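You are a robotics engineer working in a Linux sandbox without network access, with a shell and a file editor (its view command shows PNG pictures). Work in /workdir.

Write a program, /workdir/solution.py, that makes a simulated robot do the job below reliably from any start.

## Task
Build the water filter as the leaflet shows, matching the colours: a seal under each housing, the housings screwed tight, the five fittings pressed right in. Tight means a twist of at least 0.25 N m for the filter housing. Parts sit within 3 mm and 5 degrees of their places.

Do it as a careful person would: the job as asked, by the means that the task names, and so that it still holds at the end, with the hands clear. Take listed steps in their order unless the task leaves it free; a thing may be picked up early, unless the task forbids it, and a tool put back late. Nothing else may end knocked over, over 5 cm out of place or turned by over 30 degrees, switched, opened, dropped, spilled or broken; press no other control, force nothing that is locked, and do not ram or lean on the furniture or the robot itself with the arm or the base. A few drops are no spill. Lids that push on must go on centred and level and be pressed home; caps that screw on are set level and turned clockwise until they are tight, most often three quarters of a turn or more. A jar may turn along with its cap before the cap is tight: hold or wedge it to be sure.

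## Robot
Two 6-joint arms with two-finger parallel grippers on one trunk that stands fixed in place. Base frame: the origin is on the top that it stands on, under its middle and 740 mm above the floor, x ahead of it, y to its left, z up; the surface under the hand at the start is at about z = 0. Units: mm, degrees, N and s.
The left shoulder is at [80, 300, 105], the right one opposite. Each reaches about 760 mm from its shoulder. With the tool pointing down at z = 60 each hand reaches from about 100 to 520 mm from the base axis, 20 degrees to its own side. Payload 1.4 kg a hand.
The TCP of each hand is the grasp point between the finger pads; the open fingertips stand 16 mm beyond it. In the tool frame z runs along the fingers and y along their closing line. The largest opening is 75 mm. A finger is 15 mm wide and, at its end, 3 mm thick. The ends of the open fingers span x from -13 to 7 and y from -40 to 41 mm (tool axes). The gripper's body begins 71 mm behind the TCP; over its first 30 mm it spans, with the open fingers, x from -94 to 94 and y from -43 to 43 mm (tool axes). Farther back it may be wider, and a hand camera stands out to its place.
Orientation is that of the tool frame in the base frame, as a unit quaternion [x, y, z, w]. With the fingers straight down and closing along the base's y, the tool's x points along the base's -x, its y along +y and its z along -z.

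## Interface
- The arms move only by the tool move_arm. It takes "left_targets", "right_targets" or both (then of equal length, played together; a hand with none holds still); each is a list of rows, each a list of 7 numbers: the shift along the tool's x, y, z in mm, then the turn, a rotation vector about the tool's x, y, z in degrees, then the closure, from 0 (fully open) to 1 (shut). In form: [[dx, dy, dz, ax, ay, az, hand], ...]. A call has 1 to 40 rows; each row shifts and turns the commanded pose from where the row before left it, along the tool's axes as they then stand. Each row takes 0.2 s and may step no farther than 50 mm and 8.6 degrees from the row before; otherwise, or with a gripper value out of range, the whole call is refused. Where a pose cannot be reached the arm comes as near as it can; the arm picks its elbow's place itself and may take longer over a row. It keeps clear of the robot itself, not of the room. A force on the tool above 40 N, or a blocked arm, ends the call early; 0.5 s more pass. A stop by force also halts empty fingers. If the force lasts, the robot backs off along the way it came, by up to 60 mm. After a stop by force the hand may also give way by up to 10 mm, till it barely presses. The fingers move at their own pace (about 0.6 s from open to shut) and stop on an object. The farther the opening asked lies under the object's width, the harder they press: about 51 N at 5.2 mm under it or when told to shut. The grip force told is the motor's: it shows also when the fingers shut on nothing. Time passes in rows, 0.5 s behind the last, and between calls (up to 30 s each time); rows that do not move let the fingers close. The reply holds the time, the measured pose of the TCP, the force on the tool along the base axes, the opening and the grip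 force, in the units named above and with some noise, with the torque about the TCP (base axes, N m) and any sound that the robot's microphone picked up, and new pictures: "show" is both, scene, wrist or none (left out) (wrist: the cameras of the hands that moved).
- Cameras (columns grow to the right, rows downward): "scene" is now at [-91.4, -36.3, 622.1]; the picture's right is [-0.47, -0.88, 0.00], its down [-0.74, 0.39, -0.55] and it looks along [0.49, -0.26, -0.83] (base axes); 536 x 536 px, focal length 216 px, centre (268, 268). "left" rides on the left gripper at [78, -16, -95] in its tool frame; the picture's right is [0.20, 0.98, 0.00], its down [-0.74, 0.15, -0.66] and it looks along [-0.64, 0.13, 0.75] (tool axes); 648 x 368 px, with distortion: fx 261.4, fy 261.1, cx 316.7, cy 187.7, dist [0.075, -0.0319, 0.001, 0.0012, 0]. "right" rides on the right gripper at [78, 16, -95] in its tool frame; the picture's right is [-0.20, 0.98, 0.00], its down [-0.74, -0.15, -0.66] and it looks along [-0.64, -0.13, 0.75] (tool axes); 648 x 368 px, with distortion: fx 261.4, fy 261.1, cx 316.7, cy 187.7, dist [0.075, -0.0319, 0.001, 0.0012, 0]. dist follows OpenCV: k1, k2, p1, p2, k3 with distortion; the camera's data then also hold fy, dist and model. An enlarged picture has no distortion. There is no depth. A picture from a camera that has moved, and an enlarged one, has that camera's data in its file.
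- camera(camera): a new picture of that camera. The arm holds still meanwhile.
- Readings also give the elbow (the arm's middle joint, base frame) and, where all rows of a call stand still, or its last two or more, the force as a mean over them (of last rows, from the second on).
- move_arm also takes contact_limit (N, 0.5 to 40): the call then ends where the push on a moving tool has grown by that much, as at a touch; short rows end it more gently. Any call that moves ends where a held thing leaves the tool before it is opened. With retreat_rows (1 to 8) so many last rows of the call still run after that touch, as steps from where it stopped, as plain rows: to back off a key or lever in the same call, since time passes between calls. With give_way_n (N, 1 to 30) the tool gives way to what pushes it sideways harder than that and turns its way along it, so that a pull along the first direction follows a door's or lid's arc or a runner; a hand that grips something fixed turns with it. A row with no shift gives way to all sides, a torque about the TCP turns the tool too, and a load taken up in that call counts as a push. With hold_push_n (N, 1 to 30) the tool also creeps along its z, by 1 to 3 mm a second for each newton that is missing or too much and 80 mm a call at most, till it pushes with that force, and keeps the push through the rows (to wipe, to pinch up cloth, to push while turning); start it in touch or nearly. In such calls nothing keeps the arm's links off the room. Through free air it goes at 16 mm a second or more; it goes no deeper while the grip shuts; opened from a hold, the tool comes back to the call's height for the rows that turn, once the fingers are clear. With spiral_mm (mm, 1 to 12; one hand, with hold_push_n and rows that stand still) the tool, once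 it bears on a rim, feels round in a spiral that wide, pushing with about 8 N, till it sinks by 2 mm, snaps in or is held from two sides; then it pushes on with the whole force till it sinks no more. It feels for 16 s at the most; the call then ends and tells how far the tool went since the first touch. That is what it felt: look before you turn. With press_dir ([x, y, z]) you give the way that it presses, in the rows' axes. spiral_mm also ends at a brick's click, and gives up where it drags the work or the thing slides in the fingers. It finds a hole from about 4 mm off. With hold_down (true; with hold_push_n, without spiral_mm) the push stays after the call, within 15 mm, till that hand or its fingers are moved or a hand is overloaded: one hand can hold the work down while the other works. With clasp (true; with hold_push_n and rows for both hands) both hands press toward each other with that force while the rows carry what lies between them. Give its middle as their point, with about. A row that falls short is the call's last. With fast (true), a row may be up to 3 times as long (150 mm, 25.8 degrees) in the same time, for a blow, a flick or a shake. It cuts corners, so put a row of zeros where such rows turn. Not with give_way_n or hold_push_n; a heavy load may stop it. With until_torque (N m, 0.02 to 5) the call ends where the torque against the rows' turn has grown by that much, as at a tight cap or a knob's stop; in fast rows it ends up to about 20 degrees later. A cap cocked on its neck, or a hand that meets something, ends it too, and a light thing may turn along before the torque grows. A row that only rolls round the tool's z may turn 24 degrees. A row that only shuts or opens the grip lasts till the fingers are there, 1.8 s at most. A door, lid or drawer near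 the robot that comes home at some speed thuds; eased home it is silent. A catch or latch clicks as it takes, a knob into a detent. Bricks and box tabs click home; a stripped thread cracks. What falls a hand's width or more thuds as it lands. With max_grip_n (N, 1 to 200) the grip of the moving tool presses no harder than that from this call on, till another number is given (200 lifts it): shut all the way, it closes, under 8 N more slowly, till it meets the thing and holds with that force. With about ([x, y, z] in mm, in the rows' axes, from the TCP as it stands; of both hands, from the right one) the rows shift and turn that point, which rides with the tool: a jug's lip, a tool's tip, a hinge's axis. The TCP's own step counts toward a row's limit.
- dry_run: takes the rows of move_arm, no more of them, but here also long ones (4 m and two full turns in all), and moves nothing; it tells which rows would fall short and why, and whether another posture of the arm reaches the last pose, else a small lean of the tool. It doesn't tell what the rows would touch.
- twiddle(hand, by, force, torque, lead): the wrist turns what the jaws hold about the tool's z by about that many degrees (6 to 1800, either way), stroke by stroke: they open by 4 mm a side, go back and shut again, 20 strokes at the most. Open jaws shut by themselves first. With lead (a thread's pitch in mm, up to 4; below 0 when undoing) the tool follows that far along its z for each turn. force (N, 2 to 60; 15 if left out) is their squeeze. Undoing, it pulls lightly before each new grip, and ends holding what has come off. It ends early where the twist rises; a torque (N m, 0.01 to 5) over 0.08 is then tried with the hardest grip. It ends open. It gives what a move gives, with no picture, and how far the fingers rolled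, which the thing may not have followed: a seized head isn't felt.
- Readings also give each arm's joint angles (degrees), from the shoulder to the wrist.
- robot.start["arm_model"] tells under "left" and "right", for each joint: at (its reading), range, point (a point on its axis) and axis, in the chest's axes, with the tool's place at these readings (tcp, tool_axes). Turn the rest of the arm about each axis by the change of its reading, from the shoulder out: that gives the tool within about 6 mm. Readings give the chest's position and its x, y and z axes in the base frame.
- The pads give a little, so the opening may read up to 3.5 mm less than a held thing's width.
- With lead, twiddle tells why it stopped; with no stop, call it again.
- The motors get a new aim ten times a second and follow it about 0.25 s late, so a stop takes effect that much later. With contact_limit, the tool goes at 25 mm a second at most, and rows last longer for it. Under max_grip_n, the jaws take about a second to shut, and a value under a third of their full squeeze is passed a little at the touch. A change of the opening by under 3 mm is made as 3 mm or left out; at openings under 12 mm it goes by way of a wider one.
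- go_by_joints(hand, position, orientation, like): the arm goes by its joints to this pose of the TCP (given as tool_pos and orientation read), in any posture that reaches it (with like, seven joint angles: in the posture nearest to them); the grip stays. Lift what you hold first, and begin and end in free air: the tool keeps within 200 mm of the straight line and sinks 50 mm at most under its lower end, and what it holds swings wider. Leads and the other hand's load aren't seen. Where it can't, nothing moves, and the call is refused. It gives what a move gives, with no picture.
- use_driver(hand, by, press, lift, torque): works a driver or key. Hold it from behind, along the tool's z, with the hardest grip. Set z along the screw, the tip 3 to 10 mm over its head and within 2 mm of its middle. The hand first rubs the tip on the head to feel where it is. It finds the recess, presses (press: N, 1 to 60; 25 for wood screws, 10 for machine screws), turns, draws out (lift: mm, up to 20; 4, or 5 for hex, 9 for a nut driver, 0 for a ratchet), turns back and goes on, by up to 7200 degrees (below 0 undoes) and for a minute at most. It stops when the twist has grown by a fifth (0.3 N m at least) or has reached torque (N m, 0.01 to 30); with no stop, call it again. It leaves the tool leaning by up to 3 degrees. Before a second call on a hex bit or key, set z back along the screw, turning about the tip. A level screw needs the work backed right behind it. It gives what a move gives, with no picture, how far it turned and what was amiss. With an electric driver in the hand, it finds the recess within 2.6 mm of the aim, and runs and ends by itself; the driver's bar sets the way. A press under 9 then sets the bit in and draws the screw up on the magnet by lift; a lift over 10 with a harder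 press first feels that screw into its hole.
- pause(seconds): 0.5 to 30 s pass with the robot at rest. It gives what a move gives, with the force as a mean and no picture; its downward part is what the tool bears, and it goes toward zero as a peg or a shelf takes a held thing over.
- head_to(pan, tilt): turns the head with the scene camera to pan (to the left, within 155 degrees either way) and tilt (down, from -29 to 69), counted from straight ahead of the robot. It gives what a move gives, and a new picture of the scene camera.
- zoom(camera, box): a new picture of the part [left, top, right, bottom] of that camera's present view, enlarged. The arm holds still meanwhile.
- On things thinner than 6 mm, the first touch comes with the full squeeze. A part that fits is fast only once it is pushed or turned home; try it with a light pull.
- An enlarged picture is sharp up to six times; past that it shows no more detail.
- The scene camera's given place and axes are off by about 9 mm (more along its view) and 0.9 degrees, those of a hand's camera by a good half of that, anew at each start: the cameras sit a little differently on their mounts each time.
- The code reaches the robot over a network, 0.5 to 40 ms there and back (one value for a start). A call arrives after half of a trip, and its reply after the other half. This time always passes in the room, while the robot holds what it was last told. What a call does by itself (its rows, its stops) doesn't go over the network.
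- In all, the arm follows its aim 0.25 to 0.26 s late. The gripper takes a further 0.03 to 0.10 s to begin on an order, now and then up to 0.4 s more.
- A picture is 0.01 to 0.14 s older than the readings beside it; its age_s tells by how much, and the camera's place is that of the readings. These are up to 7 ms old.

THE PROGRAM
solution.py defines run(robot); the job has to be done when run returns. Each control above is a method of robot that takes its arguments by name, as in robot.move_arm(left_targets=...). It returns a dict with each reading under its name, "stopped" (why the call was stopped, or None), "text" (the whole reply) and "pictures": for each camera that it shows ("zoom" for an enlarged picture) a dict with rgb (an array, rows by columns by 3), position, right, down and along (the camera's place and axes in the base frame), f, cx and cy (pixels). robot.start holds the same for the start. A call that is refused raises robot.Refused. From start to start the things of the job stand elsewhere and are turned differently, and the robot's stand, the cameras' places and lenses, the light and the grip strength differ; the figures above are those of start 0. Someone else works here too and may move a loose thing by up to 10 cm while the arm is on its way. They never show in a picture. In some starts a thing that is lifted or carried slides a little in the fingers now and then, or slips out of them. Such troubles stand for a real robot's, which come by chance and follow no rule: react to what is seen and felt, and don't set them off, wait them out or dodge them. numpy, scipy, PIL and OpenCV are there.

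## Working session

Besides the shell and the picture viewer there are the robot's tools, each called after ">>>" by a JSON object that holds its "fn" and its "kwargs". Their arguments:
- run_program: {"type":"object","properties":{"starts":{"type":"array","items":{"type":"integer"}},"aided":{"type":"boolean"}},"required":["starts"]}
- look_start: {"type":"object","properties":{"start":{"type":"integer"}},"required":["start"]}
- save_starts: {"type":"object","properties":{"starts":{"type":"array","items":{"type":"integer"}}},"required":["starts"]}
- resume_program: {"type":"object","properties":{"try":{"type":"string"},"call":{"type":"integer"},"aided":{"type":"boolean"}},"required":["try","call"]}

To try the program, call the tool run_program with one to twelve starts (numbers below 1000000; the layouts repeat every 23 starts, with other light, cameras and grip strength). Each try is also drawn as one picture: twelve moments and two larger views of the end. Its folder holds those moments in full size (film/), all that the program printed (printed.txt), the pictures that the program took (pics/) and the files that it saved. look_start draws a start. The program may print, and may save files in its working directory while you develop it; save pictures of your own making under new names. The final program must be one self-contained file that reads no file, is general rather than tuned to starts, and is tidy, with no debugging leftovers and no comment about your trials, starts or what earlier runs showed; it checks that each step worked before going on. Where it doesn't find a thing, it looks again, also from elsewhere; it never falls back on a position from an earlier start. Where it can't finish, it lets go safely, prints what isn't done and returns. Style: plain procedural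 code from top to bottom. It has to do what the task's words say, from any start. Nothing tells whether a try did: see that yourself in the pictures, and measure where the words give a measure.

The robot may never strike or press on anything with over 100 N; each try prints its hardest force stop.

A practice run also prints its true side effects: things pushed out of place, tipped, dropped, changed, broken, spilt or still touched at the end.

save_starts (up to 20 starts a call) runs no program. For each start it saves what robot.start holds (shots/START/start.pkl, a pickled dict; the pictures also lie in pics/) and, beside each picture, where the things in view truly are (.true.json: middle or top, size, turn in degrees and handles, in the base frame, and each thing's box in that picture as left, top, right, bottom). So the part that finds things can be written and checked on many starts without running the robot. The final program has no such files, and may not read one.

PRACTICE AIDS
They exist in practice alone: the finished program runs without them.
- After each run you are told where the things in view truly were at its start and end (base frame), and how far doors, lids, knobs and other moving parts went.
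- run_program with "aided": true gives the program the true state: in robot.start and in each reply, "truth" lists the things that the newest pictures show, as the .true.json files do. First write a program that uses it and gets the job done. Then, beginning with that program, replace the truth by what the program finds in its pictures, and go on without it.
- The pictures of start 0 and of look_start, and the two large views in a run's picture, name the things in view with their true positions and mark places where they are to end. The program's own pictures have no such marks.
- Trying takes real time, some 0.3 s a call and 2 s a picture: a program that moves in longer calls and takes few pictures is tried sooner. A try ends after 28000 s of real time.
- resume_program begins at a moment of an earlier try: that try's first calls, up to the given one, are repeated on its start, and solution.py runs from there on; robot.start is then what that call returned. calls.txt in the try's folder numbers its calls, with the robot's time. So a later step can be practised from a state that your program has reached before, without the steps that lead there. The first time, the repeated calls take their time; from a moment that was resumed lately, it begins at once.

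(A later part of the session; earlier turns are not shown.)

```bash
cd /workdir && sed -n 128,160p src/b_shapes.py; cat src/d_*.py src/e_*.py
```

```text
        [lathe([(19.5, DECK), (22.7, DECK), (22.7, NECK_TOP), (19.5, NECK_TOP), (19.5, DECK)], colour, T, 32)
         for colour, T in NECKS.items()]
        + [lathe([(4.95, DECK), (4.95, 50), (3, SPIGOT_TOP), (0, SPIGOT_TOP)], colour, T, 16) for colour, T in NECKS.items()]
        + [lathe([(11.45, DECK), (11.45, SOCKET_TOP), (bore, SOCKET_TOP), (bore, DECK)], colour, T)
           for T, colour, bore in SOCKETS.values()],
        [box((-135, -68, 0), (135, 68, DECK))] + [can(22.7, 0, NECK_TOP, T) for T in NECKS.values()]
        + [can(5, 0, SPIGOT_TOP, T) for T in NECKS.values()] + [can(11.5, 0, SOCKET_TOP, T) for T, _, _ in SOCKETS.values()],
        'red', (0, -45.45, 42), 150, 3.5, [], is_round=False),
    'rack': shape(
        [block((-112, -47.3, 0), (112, 47.3, RACK_TOP), 'wood')]
        + [lathe([(r + more, 0), (r * more, 0)], colour, shift(x, y, RACK_TOP), 16)
           for x, y, r in RACK_HOLES[1:] for more, colour in ((1, 'wood'), (0, 'hole'))],
        [box((-112, -47.3, 0), (112, 47.3, RACK_TOP))], 'wood', (0, 0, RACK_TOP), 7000, 11, [(0, 0)], is_round=False),
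    'board': shape([block((-120, -33, 0), (120, 33, 5), 'wood')],
                   [box((-120, -33, 0), (120, 33, 5))] + [can(26, 0, 16, shift(x, 0, 0)) for x in (-87, 0, 87)],
                   'wood', (0, 0, 5), 3000, 11, [(0, 0)], is_round=False),
    'seal': shape(
        [lathe([(26.3 + 2.5 * np.sin(a), 2.5 - 2.6 * np.cos(a)) for a in np.arange(.5, 9) * np.pi / 4], 'red', sides=32)], [can(29, 0, 5)],
        'red', (0, 0, 5), 150, 2.2, [(0, 0)],
        [grip for lean in range(-30, 31, 10) for aside in (26, -26) for grip in across(
            4.7, (2 + abs(lean) / 8.5,), (16,), aside=aside, spare=13, leans=(lean,), cost=abs(lean) / 2.5 - 1)]),
    'yellow': cartridge('yellow'), 'black': cartridge('black'), 'orange': cartridge('orange'),
    'housing': shape(
        [lathe([(24.1, 14), (24.1, 0), (28.4, 0), (28.4, 14), (27.8, 14.1)], 'blue', sides=32),
         lathe([(27.8, 14.1), (27.8, 92)], 'clear', sides=32),
         lathe([(27.8, 92), (27.8, 103), (24.7, 106), (0, 106)], 'blue', sides=32),
         lathe([(0, 92), (24.1, 92), (24.1, 14)], 'clear', sides=32)],
        [can(28.3, 0, 106)], 'blue', (0, 0, 99), 350, 6, [(0, 0), (90, 0), (180, 0)],
        across(56, (50, 70), (0,), spare=19) + across(56, (36, 90), (0,), spare=19, cost=.5)),
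    'elbow': shape(
        [lathe(stem(4.75) + [(8.9, 15), (8.9, 36.6), (5.9, 41), (0, 41)], 'blue'),
         lathe([(6.3, 0), (6.3, 23.2), (5.4, 24.2), (0, 24.2)], 'blue', NOZZLE)],
        [can(4.75, 0, 15), can(9, 15, 41), can(6.3, 0, 24.2, NOZZLE)], 'blue', (0, 0, 29), 120, 2.5, [(90, 0), (90, 180)],


# ---------------------------------------------------------------- the robot's body and what it must keep off

# The finger along the tool's z: where its sloping edge lies and how thick it is.
FINGER_Z = np.array([-62, -50, -40, -20, 0, 16.])
FINGER_BACK = np.array([-94, -92, -62, -38, -20, -7.5])
FINGER_THICK = np.array([27, 27, 22, 14, 8, 3.])


def finger_balls():
    balls = []
    for z in (14.5, 10, 4, -3, -11, -20, -31, -43, -53):
        r, back = np.interp(z, FINGER_Z, FINGER_THICK) / 2, np.interp(z, FINGER_Z, FINGER_BACK)
        count = int(np.ceil((7 - back - 2 * r) / max(1.7 * r, 6))) + 1
        balls += [(x, r, z, r) for x in np.linspace(back + r, 7 - r, count)]
    return np.array(balls)


FINGER = finger_balls()
PALM = np.array([(x, y, -73, 13) for x in (-83, -57, -30, -4) for y in (-32, 0, 32)]
                + [(-44, 0, z, 32) for z in (-105, -135, -166)]
                + [(-75, 0, -92, 19), (10, 5, -103, 8), (35, 9, -101, 8), (58, 13, -99, 8), (83, 17, -99, 18)])
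ARM = ([(1, (0, 0, 0), 45)] + [(1, (0, 0, z), 39) for z in (55, 105, 155, 205)] + [(1, (0, 0, 264), 52), (2, (35, 0, 45), 52)]
       + [(2, (x, 0, 60), 35) for x in (95, 145, 195)] + [(2, (245, 0, 60), 44), (3, (35, 0, 45), 36), (3, (74, 0, 60), 42)])
FIXTURES = [can(30, 0, 450, turn(1, -17 * DEG)), can(56, 0, 14), can(42, 0, 50)] + [
    solid for y in (-300, 300) for solid in (box((24, y - 100, 0), (96, y + 100, 8)), can(44, 0, 70, shift(60, y, 0)))]
# The hand and the fixtures as the robot reckons them when it keeps them apart by itself: balls, and rods with their radii.
GUARD = np.array([(x, side * y, z, r) for side in (1, -1) for x, y, z, r in (
    (-4, 40, 10, 13), (-2, 46, -41, 19), (-78, 49, -62, 23), (-72, 10, -87, 31), (-6, 56, -66, 15))]
    + [(-44, 0, -110, 35), (-42, 0, -172, 35), (85, 19, -110, 20)])
RODS = [(can(0, 0, 450, turn(1, -17 * DEG)), 42), (can(0, 0, 0), 65)] + [
    rod for y in (-300, 300) for rod in ((box((60, y - 73, 26), (60, y + 73, 26)), 41), (can(0, 0, 113, shift(60, y, 0)), 48))]


def hand_balls(hand, opening):
    """Balls (x, y, z, radius) that fill the hand, in the tool's frame; the fingers come first."""
    finger = FINGER + [0, opening / 2, 0, 0]
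    return np.r_[finger, finger * [1, -1, 1, 1], PALM * [1, SIDE[hand], 1, 1]]


def body_balls(hand, q, balls):
    """Centres and radii of the given balls on the tool and of the arm's balls, for a stack of postures."""
    F = frames(hand, q)
    arm = np.stack([F[link][..., :3, :] @ (*centre, 1) for link, centre, _ in ARM], -2)
    tool = balls[:, :3] @ np.swapaxes(F[6][..., :3, :3], -1, -2) + F[6][..., None, :3, 3]
    return np.concatenate([tool, arm], -2), np.r_[balls[:, 3], [r for _, _, r in ARM]]


def hand_faces(opening):
    """The hand as its own camera sees it, a little oversize, in the tool's frame."""
    faces = [block((-94, -50, -84), (11, 50, -61), 'black')[0]]
    for side in (1, -1):
        rings = np.array([[(9, -.8, z), (9, t + 2.5, z), (x - 2, t + 2.5, z), (x - 2, -.8, z), (9, -.8, z)]
                          for z, x, t in zip(FINGER_Z + [0, 0, 0, 0, 0, 3], FINGER_BACK, FINGER_THICK)])
        rings = np.r_[rings, 0 * rings[:1] + rings[-1].mean(0)] + [0, opening / 2, 0]
        faces.append(quads(rings * [1, side, 1], 'black')[0][:, ::side])
    return np.concatenate(faces)


def distance(solid, points):
    T, half = solid
    local = (points - T[:3, 3]) @ T[:3, :3]
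    if len(half) == 1:
        return size(local) - half[0]
    if len(half) == 2:
        local = np.stack([size(local[..., :2]), local[..., 2]], -1)
    over = abs(local) - half
    return size(np.maximum(over, 0)) + np.minimum(over.max(-1), 0)


def solids_of(kind, T):
    return [(T @ S, half) for S, half in SHAPES[kind]['solids']]


def cover(p, centres, radii, mask):
    """Marks in mask where balls lie in the picture."""
    ring = np.array([(np.cos(a), np.sin(a)) for a in np.arange(12) * np.pi / 6])
    for centre, r in zip(apply(inv(p['pose']), centres), radii):
        if centre[2] > r + 20:
            across = unit(np.cross(centre, (0, 1, 0)))
            rim = centre + 1.04 * r * ring @ np.array([across, np.cross(unit(centre), across)])
            cv2.fillConvexPoly(mask, np.clip(pixel(p, rim), -9000, 9000).astype(np.int32), 1)


def cover_solids(p, solids, margin, mask):
    a = np.arange(16) * np.pi / 8
    for T, half in solids:
        h = half + margin
        foot = h[0] * np.c_[np.cos(a), np.sin(a)] if len(h) == 2 else h[:2] * [(1, 1), (1, -1), (-1, 1), (-1, -1)]
        corners = apply(inv(p['pose']) @ T, [(x, y, z) for x, y in foot for z in (-h[-1], h[-1])])
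        if corners[:, 2].min() > 20:
            cv2.fillConvexPoly(mask, cv2.convexHull(np.clip(pixel(p, corners), -9000, 9000).astype(np.int32)), 1)


# ---------------------------------------------------------------- keeping clear

CELL = 4.
CELLS = np.stack(np.meshgrid(np.arange(-100, 800, CELL), np.arange(-900, 800, CELL), 0, indexing='ij'), -1)[:, :, 0]
SWEEP = np.array([400, 400, 350, 250, 200, 130])  # how far the hand goes for each radian of a joint
ROOMY = 26
# Ever less choosy ways: the clearance, how fast it is gained from the ends, the length of a leg and how far the legs stray.
WAYS = [((25, 25, 115), (.12, .12, .35), 9000, .3), ((20, 20, 80), (.08, .08, .25), 300, .4), ((18, 18, 50), (.06, .06, .15), 200, .5),
        ((8, 10, 20), (.02, .02, .05), 100, .6), ((8, 10, 20), (.02, .02, .05), 50, 1), ((3, 4, 10), (0, 0, .01), 50, .6)]


def other_hand(hand):
    return 'left' if hand == 'right' else 'right'


def obstacles(hand, but=()):
    """The solids that this arm must keep off: the fixtures, the things on the table and the other, parked arm."""
    other = other_hand(hand)
    centres, radii = body_balls(other, PARK, np.r_[hand_balls(other, 75)[-len(PALM):], [(-15, 0, -25, 55)]])
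    return (FIXTURES + solids_of('base', now.base) + [(shift(*c), np.array([r])) for c, r in zip(centres, radii)]
            + [solid for thing in now.things if thing.pose is not None and not any(thing is it for it in but)
               for solid in solids_of(thing.kind, thing.pose)])


def gaps(centres, radii, solids):
    """The gap from each ball to the room and the solids; gaps over ROOMY are not told apart."""
    points, r = centres.reshape(-1, 3), np.resize(radii, centres.shape[:-1]).ravel()
    x, y, z = points.T.copy()
    gap = np.minimum(y - now.wall - np.clip((150 - x) / 10, 0, 25), ROOMY + r)
    for top, lean, field in now.fields:
        i = np.clip((x - lean * z - CELLS[0, 0, 0]) / CELL + .5, 0, field.shape[0] - 1).astype(int)
        j = np.clip((y - CELLS[0, 0, 1]) / CELL + .5, 0, field.shape[1] - 1).astype(int)
        gap = np.minimum(gap, np.sqrt(field[i, j] ** 2 + np.maximum(z - top, 0) ** 2))
    gap -= r
    low, high = (points - r[:, None]).min(0) - ROOMY, (points + r[:, None]).max(0) + ROOMY
    for T, half in solids:
        extent = abs(T[:3, :3]) @ half[[0, -2 % len(half), -1]]
        if (T[:3, 3] + extent > low).all() and (T[:3, 3] - extent < high).all():
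            near = np.nonzero(abs(z - T[2, 3]) - r < extent[2] + ROOMY)[0]
            for k, along in enumerate((x, y)):
                near = near[abs(along[near] - T[k, 3]) - r[near] < extent[k] + ROOMY]
            gap[near] = np.minimum(gap[near], distance((T, half), points[near]) - r[near])
    return gap.reshape(centres.shape[:-1])


def leeway(hand, q):
    """How far postures are from those that the robot refuses because it would meet itself."""
    centres, radii = body_balls(hand, q - now.arms[hand].model[:6], GUARD * [1, SIDE[hand], 1, 1])
    own, upper = slice(len(GUARD)), slice(len(GUARD), len(GUARD) + 5)
    apart = size(centres[..., own, None, :] - centres[..., None, upper, :]) - radii[own, None] - radii[upper]
    gap = np.min([distance(rod, centres) - radius for rod, radius in RODS], 0) - radii
    return np.minimum(apart.min((-1, -2)), np.delete(gap, upper, -1).min(-1))


def clearance(hand, q, balls, solids):
    """Three columns, for each posture: the gap at the fingertips, the gap elsewhere and the height above the table."""
    centres, radii = body_balls(hand, q, balls)
    keep = np.r_[:len(balls), len(balls) + 2:len(radii)]
    gap, tips = gaps(centres[:, keep], radii[keep], solids), np.r_[balls[:, 2] > -25, np.zeros(len(ARM) - 2, bool)]
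    return np.c_[gap[:, tips].min(1), np.minimum(gap[:, ~tips].min(1), 1.5 * leeway(hand, q) - 6), (centres[..., 2] - radii)[:, keep].min(1)]


def between(a, b, step):
    return a + (b - a) * np.linspace(0, 1, 2 + int(size((b - a) * SWEEP) / step))[1:, None]


def way_out(hand, q, balls, solids):
    """Short steps that lead from the posture q back and up, out of a narrow place."""
    path, gap = [q], clearance(hand, q[None], balls, solids)[0, :2].min()
    while gap < ROOMY - 1 and len(path) < 9:
        here = forward(hand, path[-1])
        poses = raised(here, RNG.uniform(0, 9, 80)) @ twist(RNG.normal([0, 0, -5, 0, 0, 0], [4, 3, 5, .015, .04, .015], (80, 6)))
        steps, room = inverse(hand, poses)
        found = clearance(hand, steps, balls, solids).min(1)
        gain = found + (poses[:, :3, 3] - here[:3, 3]) @ (UP - here[:3, 2]) / 8 + np.minimum(room, 8 * DEG) / DEG
        gain[(room < DEG) | (found < gap - 1)] = -np.inf
        if np.isinf(gain.max()):
            break
        path.append(steps[gain.argmax()])
        gap = found[gain.argmax()]
    return path


def route(hand, start, goal, balls, solids):
    """Postures that lead from start to goal, high and well clear except near the two ends; None if there is no way."""
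    leaving, arriving = way_out(hand, start, balls, solids), way_out(hand, goal, balls, solids)
    ends = start, goal = np.array([leaving[-1], arriving[-1]])
    at_ends = clearance(hand, ends, balls, solids)
    for wanted, slope, stride, scatter in WAYS:
        def free(q):
            away = size((q[:, None] - ends) * SWEEP)[..., None]
            need = np.minimum(wanted, (at_ends - 2 + away * slope).min(1))
            reachable = inverse(hand, forward(hand, q))
            return ((clearance(hand, q, balls, solids) >= need).all(1) & (size(reachable[0] - q) < .01)
                    & (reachable[1] > np.minimum(3 * DEG, away.min((1, 2)) / 2000)))

        share, lift, stray = RNG.random((3, int(900 * scatter), 1))
        nodes = start + np.clip(2.2 * share - .6, 0, 1) * (goal - start)
        nodes += lift * ((PARK - nodes) * [0, 1, 1, 1, .6, 0] + RNG.normal(0, scatter, nodes.shape) * stray)
        nodes = np.r_[ends, nodes[free(nodes)][:300]]
        lengths, checked = size((nodes[:, None] - nodes) * SWEEP), set()
        lengths += lengths ** 2 / stride + 25
        doubt = np.maximum(150 - clearance(hand, nodes, balls, solids)[:, 2], 0) / 2
        for _ in range(100):
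            cost, before = dijkstra(lengths + doubt, indices=1, return_predecessors=True)
            if np.isinf(cost[0]):
                break
            chain = [0]
            while chain[-1] != 1:
                chain.append(before[chain[-1]])
            for a, b in zip(chain, chain[1:]):
                if (a, b) not in checked and not free(between(nodes[a], nodes[b], 14)).all():
                    lengths[a, b] = lengths[b, a] = np.inf
                    doubt[[a, b]] += 80
                    break
                checked.add((a, b))
            else:
                return np.array(leaving[1:] + list(nodes[chain[1:-1]]) + arriving[::-1])
    return None


def viewpoints(hand, spot, near, far, steep, gap):
    """Postures from which the hand's camera sees a spot from above, between two distances, with a gap all round."""
    count = 6000
    around, tilt = RNG.uniform(0, 2 * np.pi, count), np.arccos(RNG.uniform(np.cos(steep), 1, count))
    camera = (shift(*spot) @ turn(2, around) @ turn(1, np.pi - tilt) @ shift(0, 0, -RNG.uniform(near, far, count))
              @ turn(2, RNG.uniform(0, 2 * np.pi, count)) @ turn(0, RNG.uniform(-.25, -.08, count)))
    q, room = inverse(hand, camera @ inv(now.arms[hand].eye))
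    q = q[room > 8 * DEG][:400]
    if len(q):
        balls = carried(hand) + [0, 0, 0, max(gap - 20, 0)]
        q = q[clearance(hand, q, balls, obstacles(hand)).min(1) > min(gap, 20)]
    if len(q):
        rays = (forward(hand, q) @ now.arms[hand].eye)[:, None, :3, 3] - spot
        sights = spot + unit(rays) * np.arange(45, near, 15)[:, None]
        solids = [solid for solid in obstacles(hand) if distance(solid, np.array(spot)) > 0]
        q = q[gaps(sights, np.full(sights.shape[1], 8.), solids).min(1) > 0]
    return q
```

```bash
cd /workdir && cat src/f_*.py src/g_*.py
```

```text
# ---------------------------------------------------------------- moving the soft arms

FRICTION = np.radians([.3, .6, .5, .65, .45, .4])  # how far each joint stays behind its aim
STIFFNESS = np.array([80, 80, 80, 10, 10, 10.])  # N m for each radian
# How the true joints differ from their readings: offset, bending under load and play; then the camera's own error.
MODEL = np.r_[np.zeros(6), np.radians([0, .06, .08, .45, .7, .7, -.1, -.05, 0, 0, -.04, -.04]), np.zeros(6)]
MODEL_SPREAD = np.r_[np.radians([2] * 6 + [.01, .08, .1, .3, .3, .4] + [.08] * 6), 3, 3, 3, np.radians([.4] * 3)]


def pose_of(reply, hand):
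    T = shift(*reply[hand + '_tool_pos'])
    T[:3, :3] = Rotation.from_quat(reply[hand + '_orientation']).as_matrix()
    return T


def misreading(hand, q, way, model):
    return model[..., :6] + model[..., 6:12] * gravity_load(hand, q) + model[..., 12:18] * way


def spring(hand, q, point):
    """How far each joint's aim has to lie beyond q for each newton of downward push at a point."""
    return -jacobian(hand, q, point)[..., 2] / STIFFNESS


def take_readings(reply):
    for hand, arm in now.arms.items():
        if hand + '_tool_pos' in reply:
            read = inverse(hand, pose_of(reply, hand))[0]
            arm.went = np.where(abs(read - arm.read) > .2 * DEG, arm.way, arm.went)
            arm.read, arm.q = read, read + misreading(hand, read, arm.went, arm.model)
            arm.tool, arm.opening = forward(hand, arm.q), reply[hand + '_opening']
            arm.force, arm.torque = np.array(reply[hand + '_ft_force']), np.array(reply[hand + '_wrist_torque'])


def order(name, **args):
    reply = getattr(now.robot, name)(**args)
    now.log.append((name, args, {k: v for k, v in reply.items() if k != 'pictures'}))  #dbg
    take_readings(reply)
    return reply


def wake(robot):
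    vars(now).update(robot=robot, arms={}, things=[], hints=[], fields=[], seats=[], failures=[], wall=-900, stale=False,
                     goal=('right', np.eye(4)))
    now.log, now.notes = [], []  #dbg
    for hand in SIDE:
        T = pose_of(robot.start, hand)
        pictures = robot.start['pictures']
        raw = pictures[hand] if hand in pictures else robot.camera(camera=hand)['pictures'][hand]
        q, eye = inverse(hand, T)[0], inv(T) @ camera_pose(raw)
        now.arms[hand] = SimpleNamespace(read=q, aim=q, sag=np.zeros(6), way=np.zeros(6), went=np.zeros(6), closure=0.,
                                         model=MODEL, told_eye=eye, eye=eye, held=None, in_hand=None, lost=False)
    take_readings(robot.start)


def rows_for(hand, aims, pace):
    """Rows that take the commanded pose through the aims, about pace mm at a time, starting and ending gently."""
    fine = [now.arms[hand].aim]
    for aim in aims:
        fine += list(between(fine[-1], aim, pace))
    fine = np.array(fine)
    steps = np.unique(np.r_[np.arange(len(fine)), np.array([.35, len(fine) - 1.35])[:2 * (pace > 15)]])
    poses = forward(hand, np.stack([np.interp(steps, np.arange(len(fine)), joint) for joint in fine.T], -1))
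    rows = []
    for a, b in zip(poses, poses[1:]):
        step = untwist(inv(a) @ b)
        count = int(max(size(step[:3]) / 48, size(step[3:]) / (8.3 * DEG))) + 1
        for k in range(count):
            rows.append([*step[:3] @ twist(step * k / count)[:3, :3] / count, *step[3:] / DEG / count])
    return rows


def send(hand, rows, **options):
    """Plays rows and gives the reply. After a stop the commanded poses are no longer known and are taken from the readings."""
    closure = now.arms[hand].closure
    for k in range(0, len(rows), 40):
        reply = order('move_arm', **{hand + '_targets': [[*map(float, row), closure] for row in rows[k:k + 40]]}, **options)
        print('STOP', len(now.log), reply['text'][-400:-150] if not reply['stopped'] else '', now.arms[hand].force, now.arms[hand].aim / DEG, (now.arms[hand].aim - now.arms[hand].read) / DEG) if reply['stopped'] or 'out of reach' in reply['text'] else 0  #dbg
        if reply['stopped']:
            for arm in now.arms.values():
                arm.aim, arm.lost = arm.read, True
            require(False, f"the {hand} arm was {reply['stopped'].split(';')[0]}")
        if 'out of reach' in reply['text']:
            now.arms[hand].aim, now.arms[hand].lost = now.arms[hand].read, True
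            resync(hand)
            require(False, f'the {hand} arm could not reach a place')
    return reply


def resync(hand):
    """Gives the arm, in free air, a commanded pose that is known exactly."""
    arm = now.arms[hand]
    T = forward(hand, arm.read)
    try:
        order('go_by_joints', hand=hand, position=T[:3, 3].tolist(), orientation=Rotation.from_matrix(T[:3, :3]).as_quat().tolist())
    except now.robot.Refused:
        return
    arm.aim, arm.sag, arm.lost = inverse(hand, T)[0], np.zeros(6), False


def drive(hand, postures, pace=40, press=0, still=1, **options):
    """Takes the true arm through the postures, with its sag and friction allowed for, pushing down with press newtons."""
    arm, aims = now.arms[hand], []
    point = (0, 0, 12) if arm.held is None else arm.in_hand[:3, 3]
    for before, q, force in zip([arm.q, *postures], postures, np.broadcast_to(press, len(postures))):
        arm.way = np.where(abs(q - before) > .12 * DEG, np.sign(q - before), arm.way)
        push = force * spring(hand, q, apply(forward(hand, q), point))
        aim = q - misreading(hand, q, arm.way, arm.model) + arm.sag + FRICTION * arm.way + push
        aims.append(np.clip(aim, LOW - DEG, HIGH + DEG))
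    rows = rows_for(hand, aims, pace) + [[0] * 6] * still
    arm.aim = aims[-1]
    return send(hand, rows, **options)


def short_of(hand, goal):
    return size(now.arms[hand].tool[:3, 3] - goal[:3, 3])


def learn_sag(hand, q, gain):
    """Adds what the arm is short of q to its allowance for sag; False where it is held up by something."""
    arm = now.arms[hand]
    free = short_of(hand, forward(hand, q)) < 9 and size(arm.force) < 9
    if free:
        arm.sag = np.clip(arm.sag + gain * (q - arm.q), -1.2 * DEG, 1.2 * DEG)
    return free


def pinpoint(hand, goal, onward, point, tolerance):
    """Brings a point of the tool closely to its place, with each joint last moving as it will on the way onward."""
    arm = now.arms[hand]
    q, further = inverse(hand, np.array([goal, onward]))[0]
    way = np.where(abs(further - q) > .15 * DEG, np.sign(further - q), np.where(arm.way, arm.way, 1))
    run_up = q - way * np.radians([.8, .8, .8, 1.2, 1.2, 1.2]) - (further - q) * 6 / size(onward[:3, 3] - goal[:3, 3])
    for _ in range(4):
        drive(hand, [run_up, (run_up + q) / 2, q], 9, still=2)
        miss = size((apply(arm.tool, point) - apply(goal, point)) * [1, 1, .4])
        if not learn_sag(hand, q, .7) or miss < tolerance:
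            break


def line(hand, goal):
    """The postures along a straight move of the tool."""
    start = now.arms[hand].tool
    move = untwist(inv(start) @ goal)
    count = int(max(size(move[:3]), size(move[3:]) * 200) / 6) + 1
    q, room = inverse(hand, start @ twist(np.linspace(0, 1, count + 1)[1:, None] * move))
    require(room.min() > -4 * DEG, 'a place is out of reach')
    return q


def carried(hand):
    """The balls of the hand as it is now, with points on what it holds."""
    arm = now.arms[hand]
    balls = hand_balls(hand, max(arm.opening, 75 * (1 - arm.closure)))
    if arm.held is None:
        return balls
    points = apply(arm.in_hand, SHAPES[arm.held.kind]['dots'])
    return np.r_[balls, np.c_[points, np.ones(len(points))]]


def grip(hand, opening, force=200):
    now.arms[hand].closure = float(np.clip(1 - opening / 75, 0, 1))
    send(hand, [[0] * 6], max_grip_n=force)


def withdraw(hand):
    """Goes gently back and up till the hand is in free air."""
    arm = now.arms[hand]
    path = way_out(hand, arm.q, carried(hand), obstacles(hand))
    if len(path) > 1:
        drive(hand, path[1:], 12)
    if arm.lost:
        resync(hand)


def travel(hand, goal, opening=None):
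    """Goes to a posture round all obstacles, with the other arm parked; the fingers change their opening once they are clear."""
    arm = now.arms[hand]
    if goal is not PARK:
        park(other_hand(hand))
        now.goal = hand, forward(hand, goal)
    reopen = opening is not None and abs(opening - 75 * (1 - arm.closure)) > 2
    if arm.lost or reopen:
        withdraw(hand)
    if reopen:
        grip(hand, opening)
    arm.sag = arm.sag / 2
    path = route(hand, arm.q, goal, carried(hand), obstacles(hand))
    require(path is not None, 'there is no clear way')
    drive(hand, path)
    if size((arm.q - goal) * SWEEP) > 11 and size(arm.force) < 7:
        print('  drift', len(now.log), (arm.q - goal) / DEG)  #dbg
        resync(hand)
        drive(hand, [goal], 12)
    arm.lost = short_of(hand, forward(hand, goal)) > 14
    print('  travel', len(now.log), f'{short_of(hand, forward(hand, goal)):.1f}', arm.force) if short_of(hand, forward(hand, goal)) > 7 else 0  #dbg
    require(not arm.lost, f'the {hand} hand did not get to its place')


def park(hand):
    if size(now.arms[hand].q - PARK) > .15:
        travel(hand, PARK)


def look(hand):
    """A picture from the hand's camera, with the fingers entered as hiding what lies behind them."""
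    arm = now.arms[hand]
    raw = order('camera', camera=hand)['pictures'][hand]
    p = picture(raw)
    p['pose'] = arm.tool @ arm.eye
    faces = apply(inv(arm.eye), hand_faces(arm.opening))
    p['screens'].append(screen(p, faces))
    for uv in pixel(p, faces[faces[..., 2].min(1) > 5]):
        cv2.fillConvexPoly(p['known'], np.round(uv).astype(np.int32), 1)
    p['known'] &= p['label'] == COLOURS.index('black')
    now.notes.append(('look', hand, len(now.log), p['pose'], arm.eye, arm.opening, arm.held and arm.held.kind, arm.in_hand, dict(raw, rgb=0)))  #dbg
    return p


# ---------------------------------------------------------------- surveying the table

WANTED = {'rack': 1, 'board': 1, 'seal': 3, 'yellow': 1, 'orange': 1, 'housing': 3, 'black': 1,
          'knob': 1, 'bung': 1, 'elbow': 1, 'gauge': 1, 'spout': 1}
SURE, CLEAR = .52, .58  # the scores at which a thing counts as found, and as found again
END_FOR_END = shift(0, 0, 106) @ turn(0, np.pi)
DECK_FACES = block((-135, -68, 0), (135, 68, DECK - 1), 'white')[0]


def things_of(*kinds):
    return [thing for thing in now.things if thing.kind in kinds]


def missing():
    return [kind for kind, count in WANTED.items() if len(things_of(kind)) < count]


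def middle(thing):
    return apply(thing.pose, SHAPES[thing.kind]['centre'])


def account_for(p, kind, T):
    """Enters a thing into a picture, as something that is explained and that hides what lies behind it."""
    faces = apply(inv(p['pose']) @ T, SHAPES[kind]['faces'])
    p['screens'].append(screen(p, faces))
    if kind == 'base':
        p['screens'].append(screen(p, apply(inv(p['pose']) @ T, DECK_FACES)))
    if kind not in ('rack', 'board'):
        for uv in pixel(p, faces[faces[..., 2].min(1) > 15]):
            cv2.fillConvexPoly(p['known'], np.round(uv).astype(np.int32), 1)


def mask_robot(p):
    """Marks where the robot is in a scene picture, and its black and white parts as explained."""
    for hand, arm in now.arms.items():
        centres, radii = body_balls(hand, arm.q, hand_balls(hand, 75))
        cover(p, centres, radii + 3, p['shadow'])
    cover_solids(p, FIXTURES, 3, p['shadow'])
    p['known'] |= p['shadow'] * np.isin(p['label'], (COLOURS.index('black'), COLOURS.index('white')))


def plausible(kind, T, but=None):
    """Whether a thing can lie like this: in the room, on something and inside nothing."""
    dots, centre = apply(T, SHAPES[kind]['dots']), apply(T, SHAPES[kind]['centre'])
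    others = [thing for thing in now.things if thing is not but and thing.pose is not None]
    solids = FIXTURES + solids_of('base', now.base) + [solid for it in others for solid in solids_of(it.kind, it.pose)]
    gap = np.min([distance(solid, np.r_[[centre], dots]) for solid in solids], 0)
    i, j = np.clip((centre - CELLS[0, 0])[:2] // CELL, 0, np.array(CELLS.shape[:2]) - 1).astype(int)
    return (centre[0] > 0 and centre[1] > now.wall and all(field[i, j] > 0 for _, _, field in now.fields[:1])
            and gap[0] > 0 and min(dots[:, 2].min(), gap.min()) < 6
            and all(size(centre - middle(it)) > 45 for it in others if it.kind == kind))


def candidates(kind, p, near, within):
    """Likely poses of a thing with their scores, for one height of what it lies on after the other."""
    if kind == 'spout':
        for rack in things_of('rack'):
            score, T = settle('rack', rack.pose, dict(p, screens=p['screens'][:1]), [10, 6, 4, 2, 1], (20, 20, 2, .5, .5, 9))
            hole = (T if score > .4 else rack.pose) @ shift(*RACK_HOLES[0][:2], 8)
            fits = [settle(kind, hole @ turn(2, yaw * DEG) @ turn(0, 3 * DEG), p, [6, 4, 2.5, 1.5], (.5, .5, .3, .5, .5, 8))
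                    for yaw in range(0, 360, 15)]
            yield [(1.1 * score, T) for score, T in fits]
        near, within = next(((spot, 250) for what, spot, radius in now.hints[::-1] if what == kind and radius > 50), (near, 0))
    for floor in {'seal': (16, 0, DECK), 'rack': (0,), 'board': (0,)}.get(kind, (0, 27)):
        found = detect(kind, p, near, within, floor, 5 + 5 * WANTED[kind], 1 if floor < 20 else 5)
        yield found + [settle(kind, T @ turn(2, np.pi), p, [5, 3, 2]) for _, T in found[:kind == 'rack']]


def check_ends(p, thing):
    """Turns a housing's pose end for end if the picture shows that its mouth was taken for its bottom; the bottom is plain."""
    camera = apply(inv(thing.pose), p['pose'][:3, 3])
    spots = np.mgrid[-21:22, -21:22, :1].reshape(3, -1).T
    spots = spots[size(spots) < 21] + 106 * UP * (camera[2] > 53)
    points = apply(inv(p['pose']) @ thing.pose, spots)
    uv = pixel(p, points)
    shown = in_view(p, uv) & ~hidden(p, points, p['screens']) & (labels(p, uv[None], 'shadow')[0] == 0)
    if shown.mean() > .6 and abs(camera[2] - 53) - 53 > .35 * size(points[0]):
        u, v = np.round(uv[shown]).astype(int).T
        shades, ramp = np.log(p['image'][v, u] + 4), np.c_[spots[shown, :2], np.ones(len(u))]
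        rough = np.sqrt((size(shades - ramp @ np.linalg.lstsq(ramp, shades, rcond=None)[0]) ** 2).mean())
        print('  ends', len(now.log), f'{rough:.2f}', 'bottom' if camera[2] > 53 else 'mouth', middle(thing))  #dbg
        if not .14 < rough < .26:
            thing.doubtful = False
            if (rough < .2) != (camera[2] > 53):
                thing.pose = thing.pose @ END_FOR_END


def find_things(p, near, within):
    """Adds the missing things that the picture shows, and notes where it shows something like them."""
    for kind in missing():
        for fits in candidates(kind, p, near, within):
            for score, T in sorted(fits, key=lambda fit: -fit[0]):
                if kind in missing() and score > .3 and plausible(kind, T):
                    print('  found', kind, f'{score:.2f}', apply(T, SHAPES[kind]['centre']), T[:3, 2]) if score > SURE else 0  #dbg
                    if score > SURE:
                        now.things.append(SimpleNamespace(kind=kind, pose=T, seat=None, doubtful=kind == 'housing',
                                                          trouble=dict.fromkeys(SIDE, 0)))
                        if kind == 'housing':
                            check_ends(p, now.things[-1])
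                        account_for(p, kind, T)
                    else:
                        now.hints.append((kind, apply(T, SHAPES[kind]['centre']), 25))
            if kind not in missing():
                break


def disc(radius):
    return cv2.getStructuringElement(cv2.MORPH_ELLIPSE, (2 * radius + 1, 2 * radius + 1))


def map_room(p):
    """Maps the wall on the right, the leaflets and the low clutter, and notes what the robot hides."""
    def seen_at(mask, z):
        uv = pixel(p, apply(inv(p['pose']), CELLS + [0, 0, z]))
        return labels(dict(mask=mask.astype(np.uint8)), uv, 'mask')

    def field(cells):
        return cv2.distanceTransform(1 - cells.astype(np.uint8), cv2.DIST_L2, 5).clip(0, 999) * CELL

    explained = p['shadow'].copy()
    cover_solids(p, solids_of('base', now.base) + [s for t in now.things for s in solids_of(t.kind, t.pose)], 9, explained)
    table = np.isin(p['label'], (COLOURS.index('table'), COLOURS.index('clear')))
    white = cv2.morphologyEx(seen_at((p['label'] == COLOURS.index('white')) > explained, 0), cv2.MORPH_OPEN, disc(1))
    _, groups, stats, _ = cv2.connectedComponentsWithStats(cv2.morphologyEx(white, cv2.MORPH_CLOSE, disc(2)))
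    tall = (groups > 0) & (stats[groups, 4] * CELL ** 2 > 3e4) & (CELLS[..., 0] > 150)
    free = cv2.morphologyEx(seen_at(table, 0), cv2.MORPH_OPEN, disc(2))
    _, groups, stats, _ = cv2.connectedComponentsWithStats(free)
    rows = ((groups > 0) & (stats[groups, 4] * CELL ** 2 > 1e4))[(CELLS[:, 0, 0] > 150) & (CELLS[:, 0, 0] < 650)]
    now.wall = np.quantile(CELLS[0, rows.argmax(1), 1], .25)
    sheets = cv2.morphologyEx(np.uint8(tall & (CELLS[..., 1] > now.wall + 40)), cv2.MORPH_CLOSE, disc(10))
    count, groups = cv2.connectedComponents(sheets)
    tall = CELLS[..., 0] > 740
    for i, j in (np.nonzero(groups == k) for k in range(1, count)):
        tall[i.min():, max(j[(i + .7 * j).argmin()] - 2, 0):j[(i - .7 * j).argmin()] + 3] = True
    other = ~table > explained
    low = seen_at(other, 0) & (field(tall | sheets) > 12) & (CELLS[..., 1] > now.wall + 20) & (CELLS[..., 0] > 100)
    low = cv2.morphologyEx(np.uint8(low), cv2.MORPH_OPEN, disc(1))
    other = cv2.morphologyEx(np.uint8(~table), cv2.MORPH_CLOSE, disc(int(p['f'] / 90)))
    now.fields = [(450, .6, field(tall))]
    for top in (25, 50, 85):
        now.fields.append((top, 0, field(low)))
        low = low & seen_at(other, top) & seen_at(other, top - 12)
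    now.unseen = seen_at(explained, 10)


def mosaic():
    """The table as the scene camera sees it, put together from pictures enlarged four times."""
    raw = order('camera', camera='scene')['pictures']['scene']
    whole, side = picture(raw), len(raw['rgb'])
    corners = [(20, 330, 0), (20, -680, 0), (680, 420, 0), (680, -680, 0), (560, 0, 130), (300, 420, 0)]
    uv = pixel(whole, apply(inv(whole['pose']), corners))
    counts = np.minimum(np.ceil(np.ptp(uv, axis=0) / (side // 4) - .15), 4).astype(int)
    left, top = np.clip((uv.min(0) + uv.max(0) - counts * (side // 4)) / 2, 0, side - counts * (side // 4)).astype(int).tolist()
    rgb = np.zeros((counts[1] * side, counts[0] * side, 3), np.uint8)
    for i, j in np.ndindex(*counts):
        u, v = left + i * (side // 4), top + j * (side // 4)
        tile = order('zoom', camera='scene', box=[u, v, u + side // 4, v + side // 4])['pictures']['zoom']['rgb']
        gain = raw['rgb'][v:v + side // 4, u:u + side // 4].mean((0, 1)) / tile.mean((0, 1))
        rgb[j * side:(j + 1) * side, i * side:(i + 1) * side] = np.clip(cv2.resize(tile, (side, side)) * gain, 0, 255)
    return picture(dict(raw, rgb=rgb, f=raw['f'] * 4, cx=(raw['cx'] - left) * 4, cy=(raw['cy'] - top) * 4))


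def survey():
    """Raises the arms out of the view, finds the base and the things round it and maps the room."""
    for hand in SIDE:
        resync(hand)
        drive(hand, [PARK])
    for pan, tilt in ((-15, 56), (-30, 50), (0, 62)):
        order('head_to', pan=pan, tilt=tilt)
        scene = mosaic()
        found = detect('base', scene, np.array([280, -150]), 500, loose=6)
        if found and found[0][0] > SURE:
            now.base = levelled(found[0][1])
            scene['pose'] = now.base @ inv(found[0][1]) @ scene['pose']
            mask_robot(scene)
            account_for(scene, 'base', now.base)
            find_things(scene, now.base[:3, 3], 520)
            map_room(scene)
            now.scene = scene
            return
    require(False, 'the filter base is not to be seen')
```

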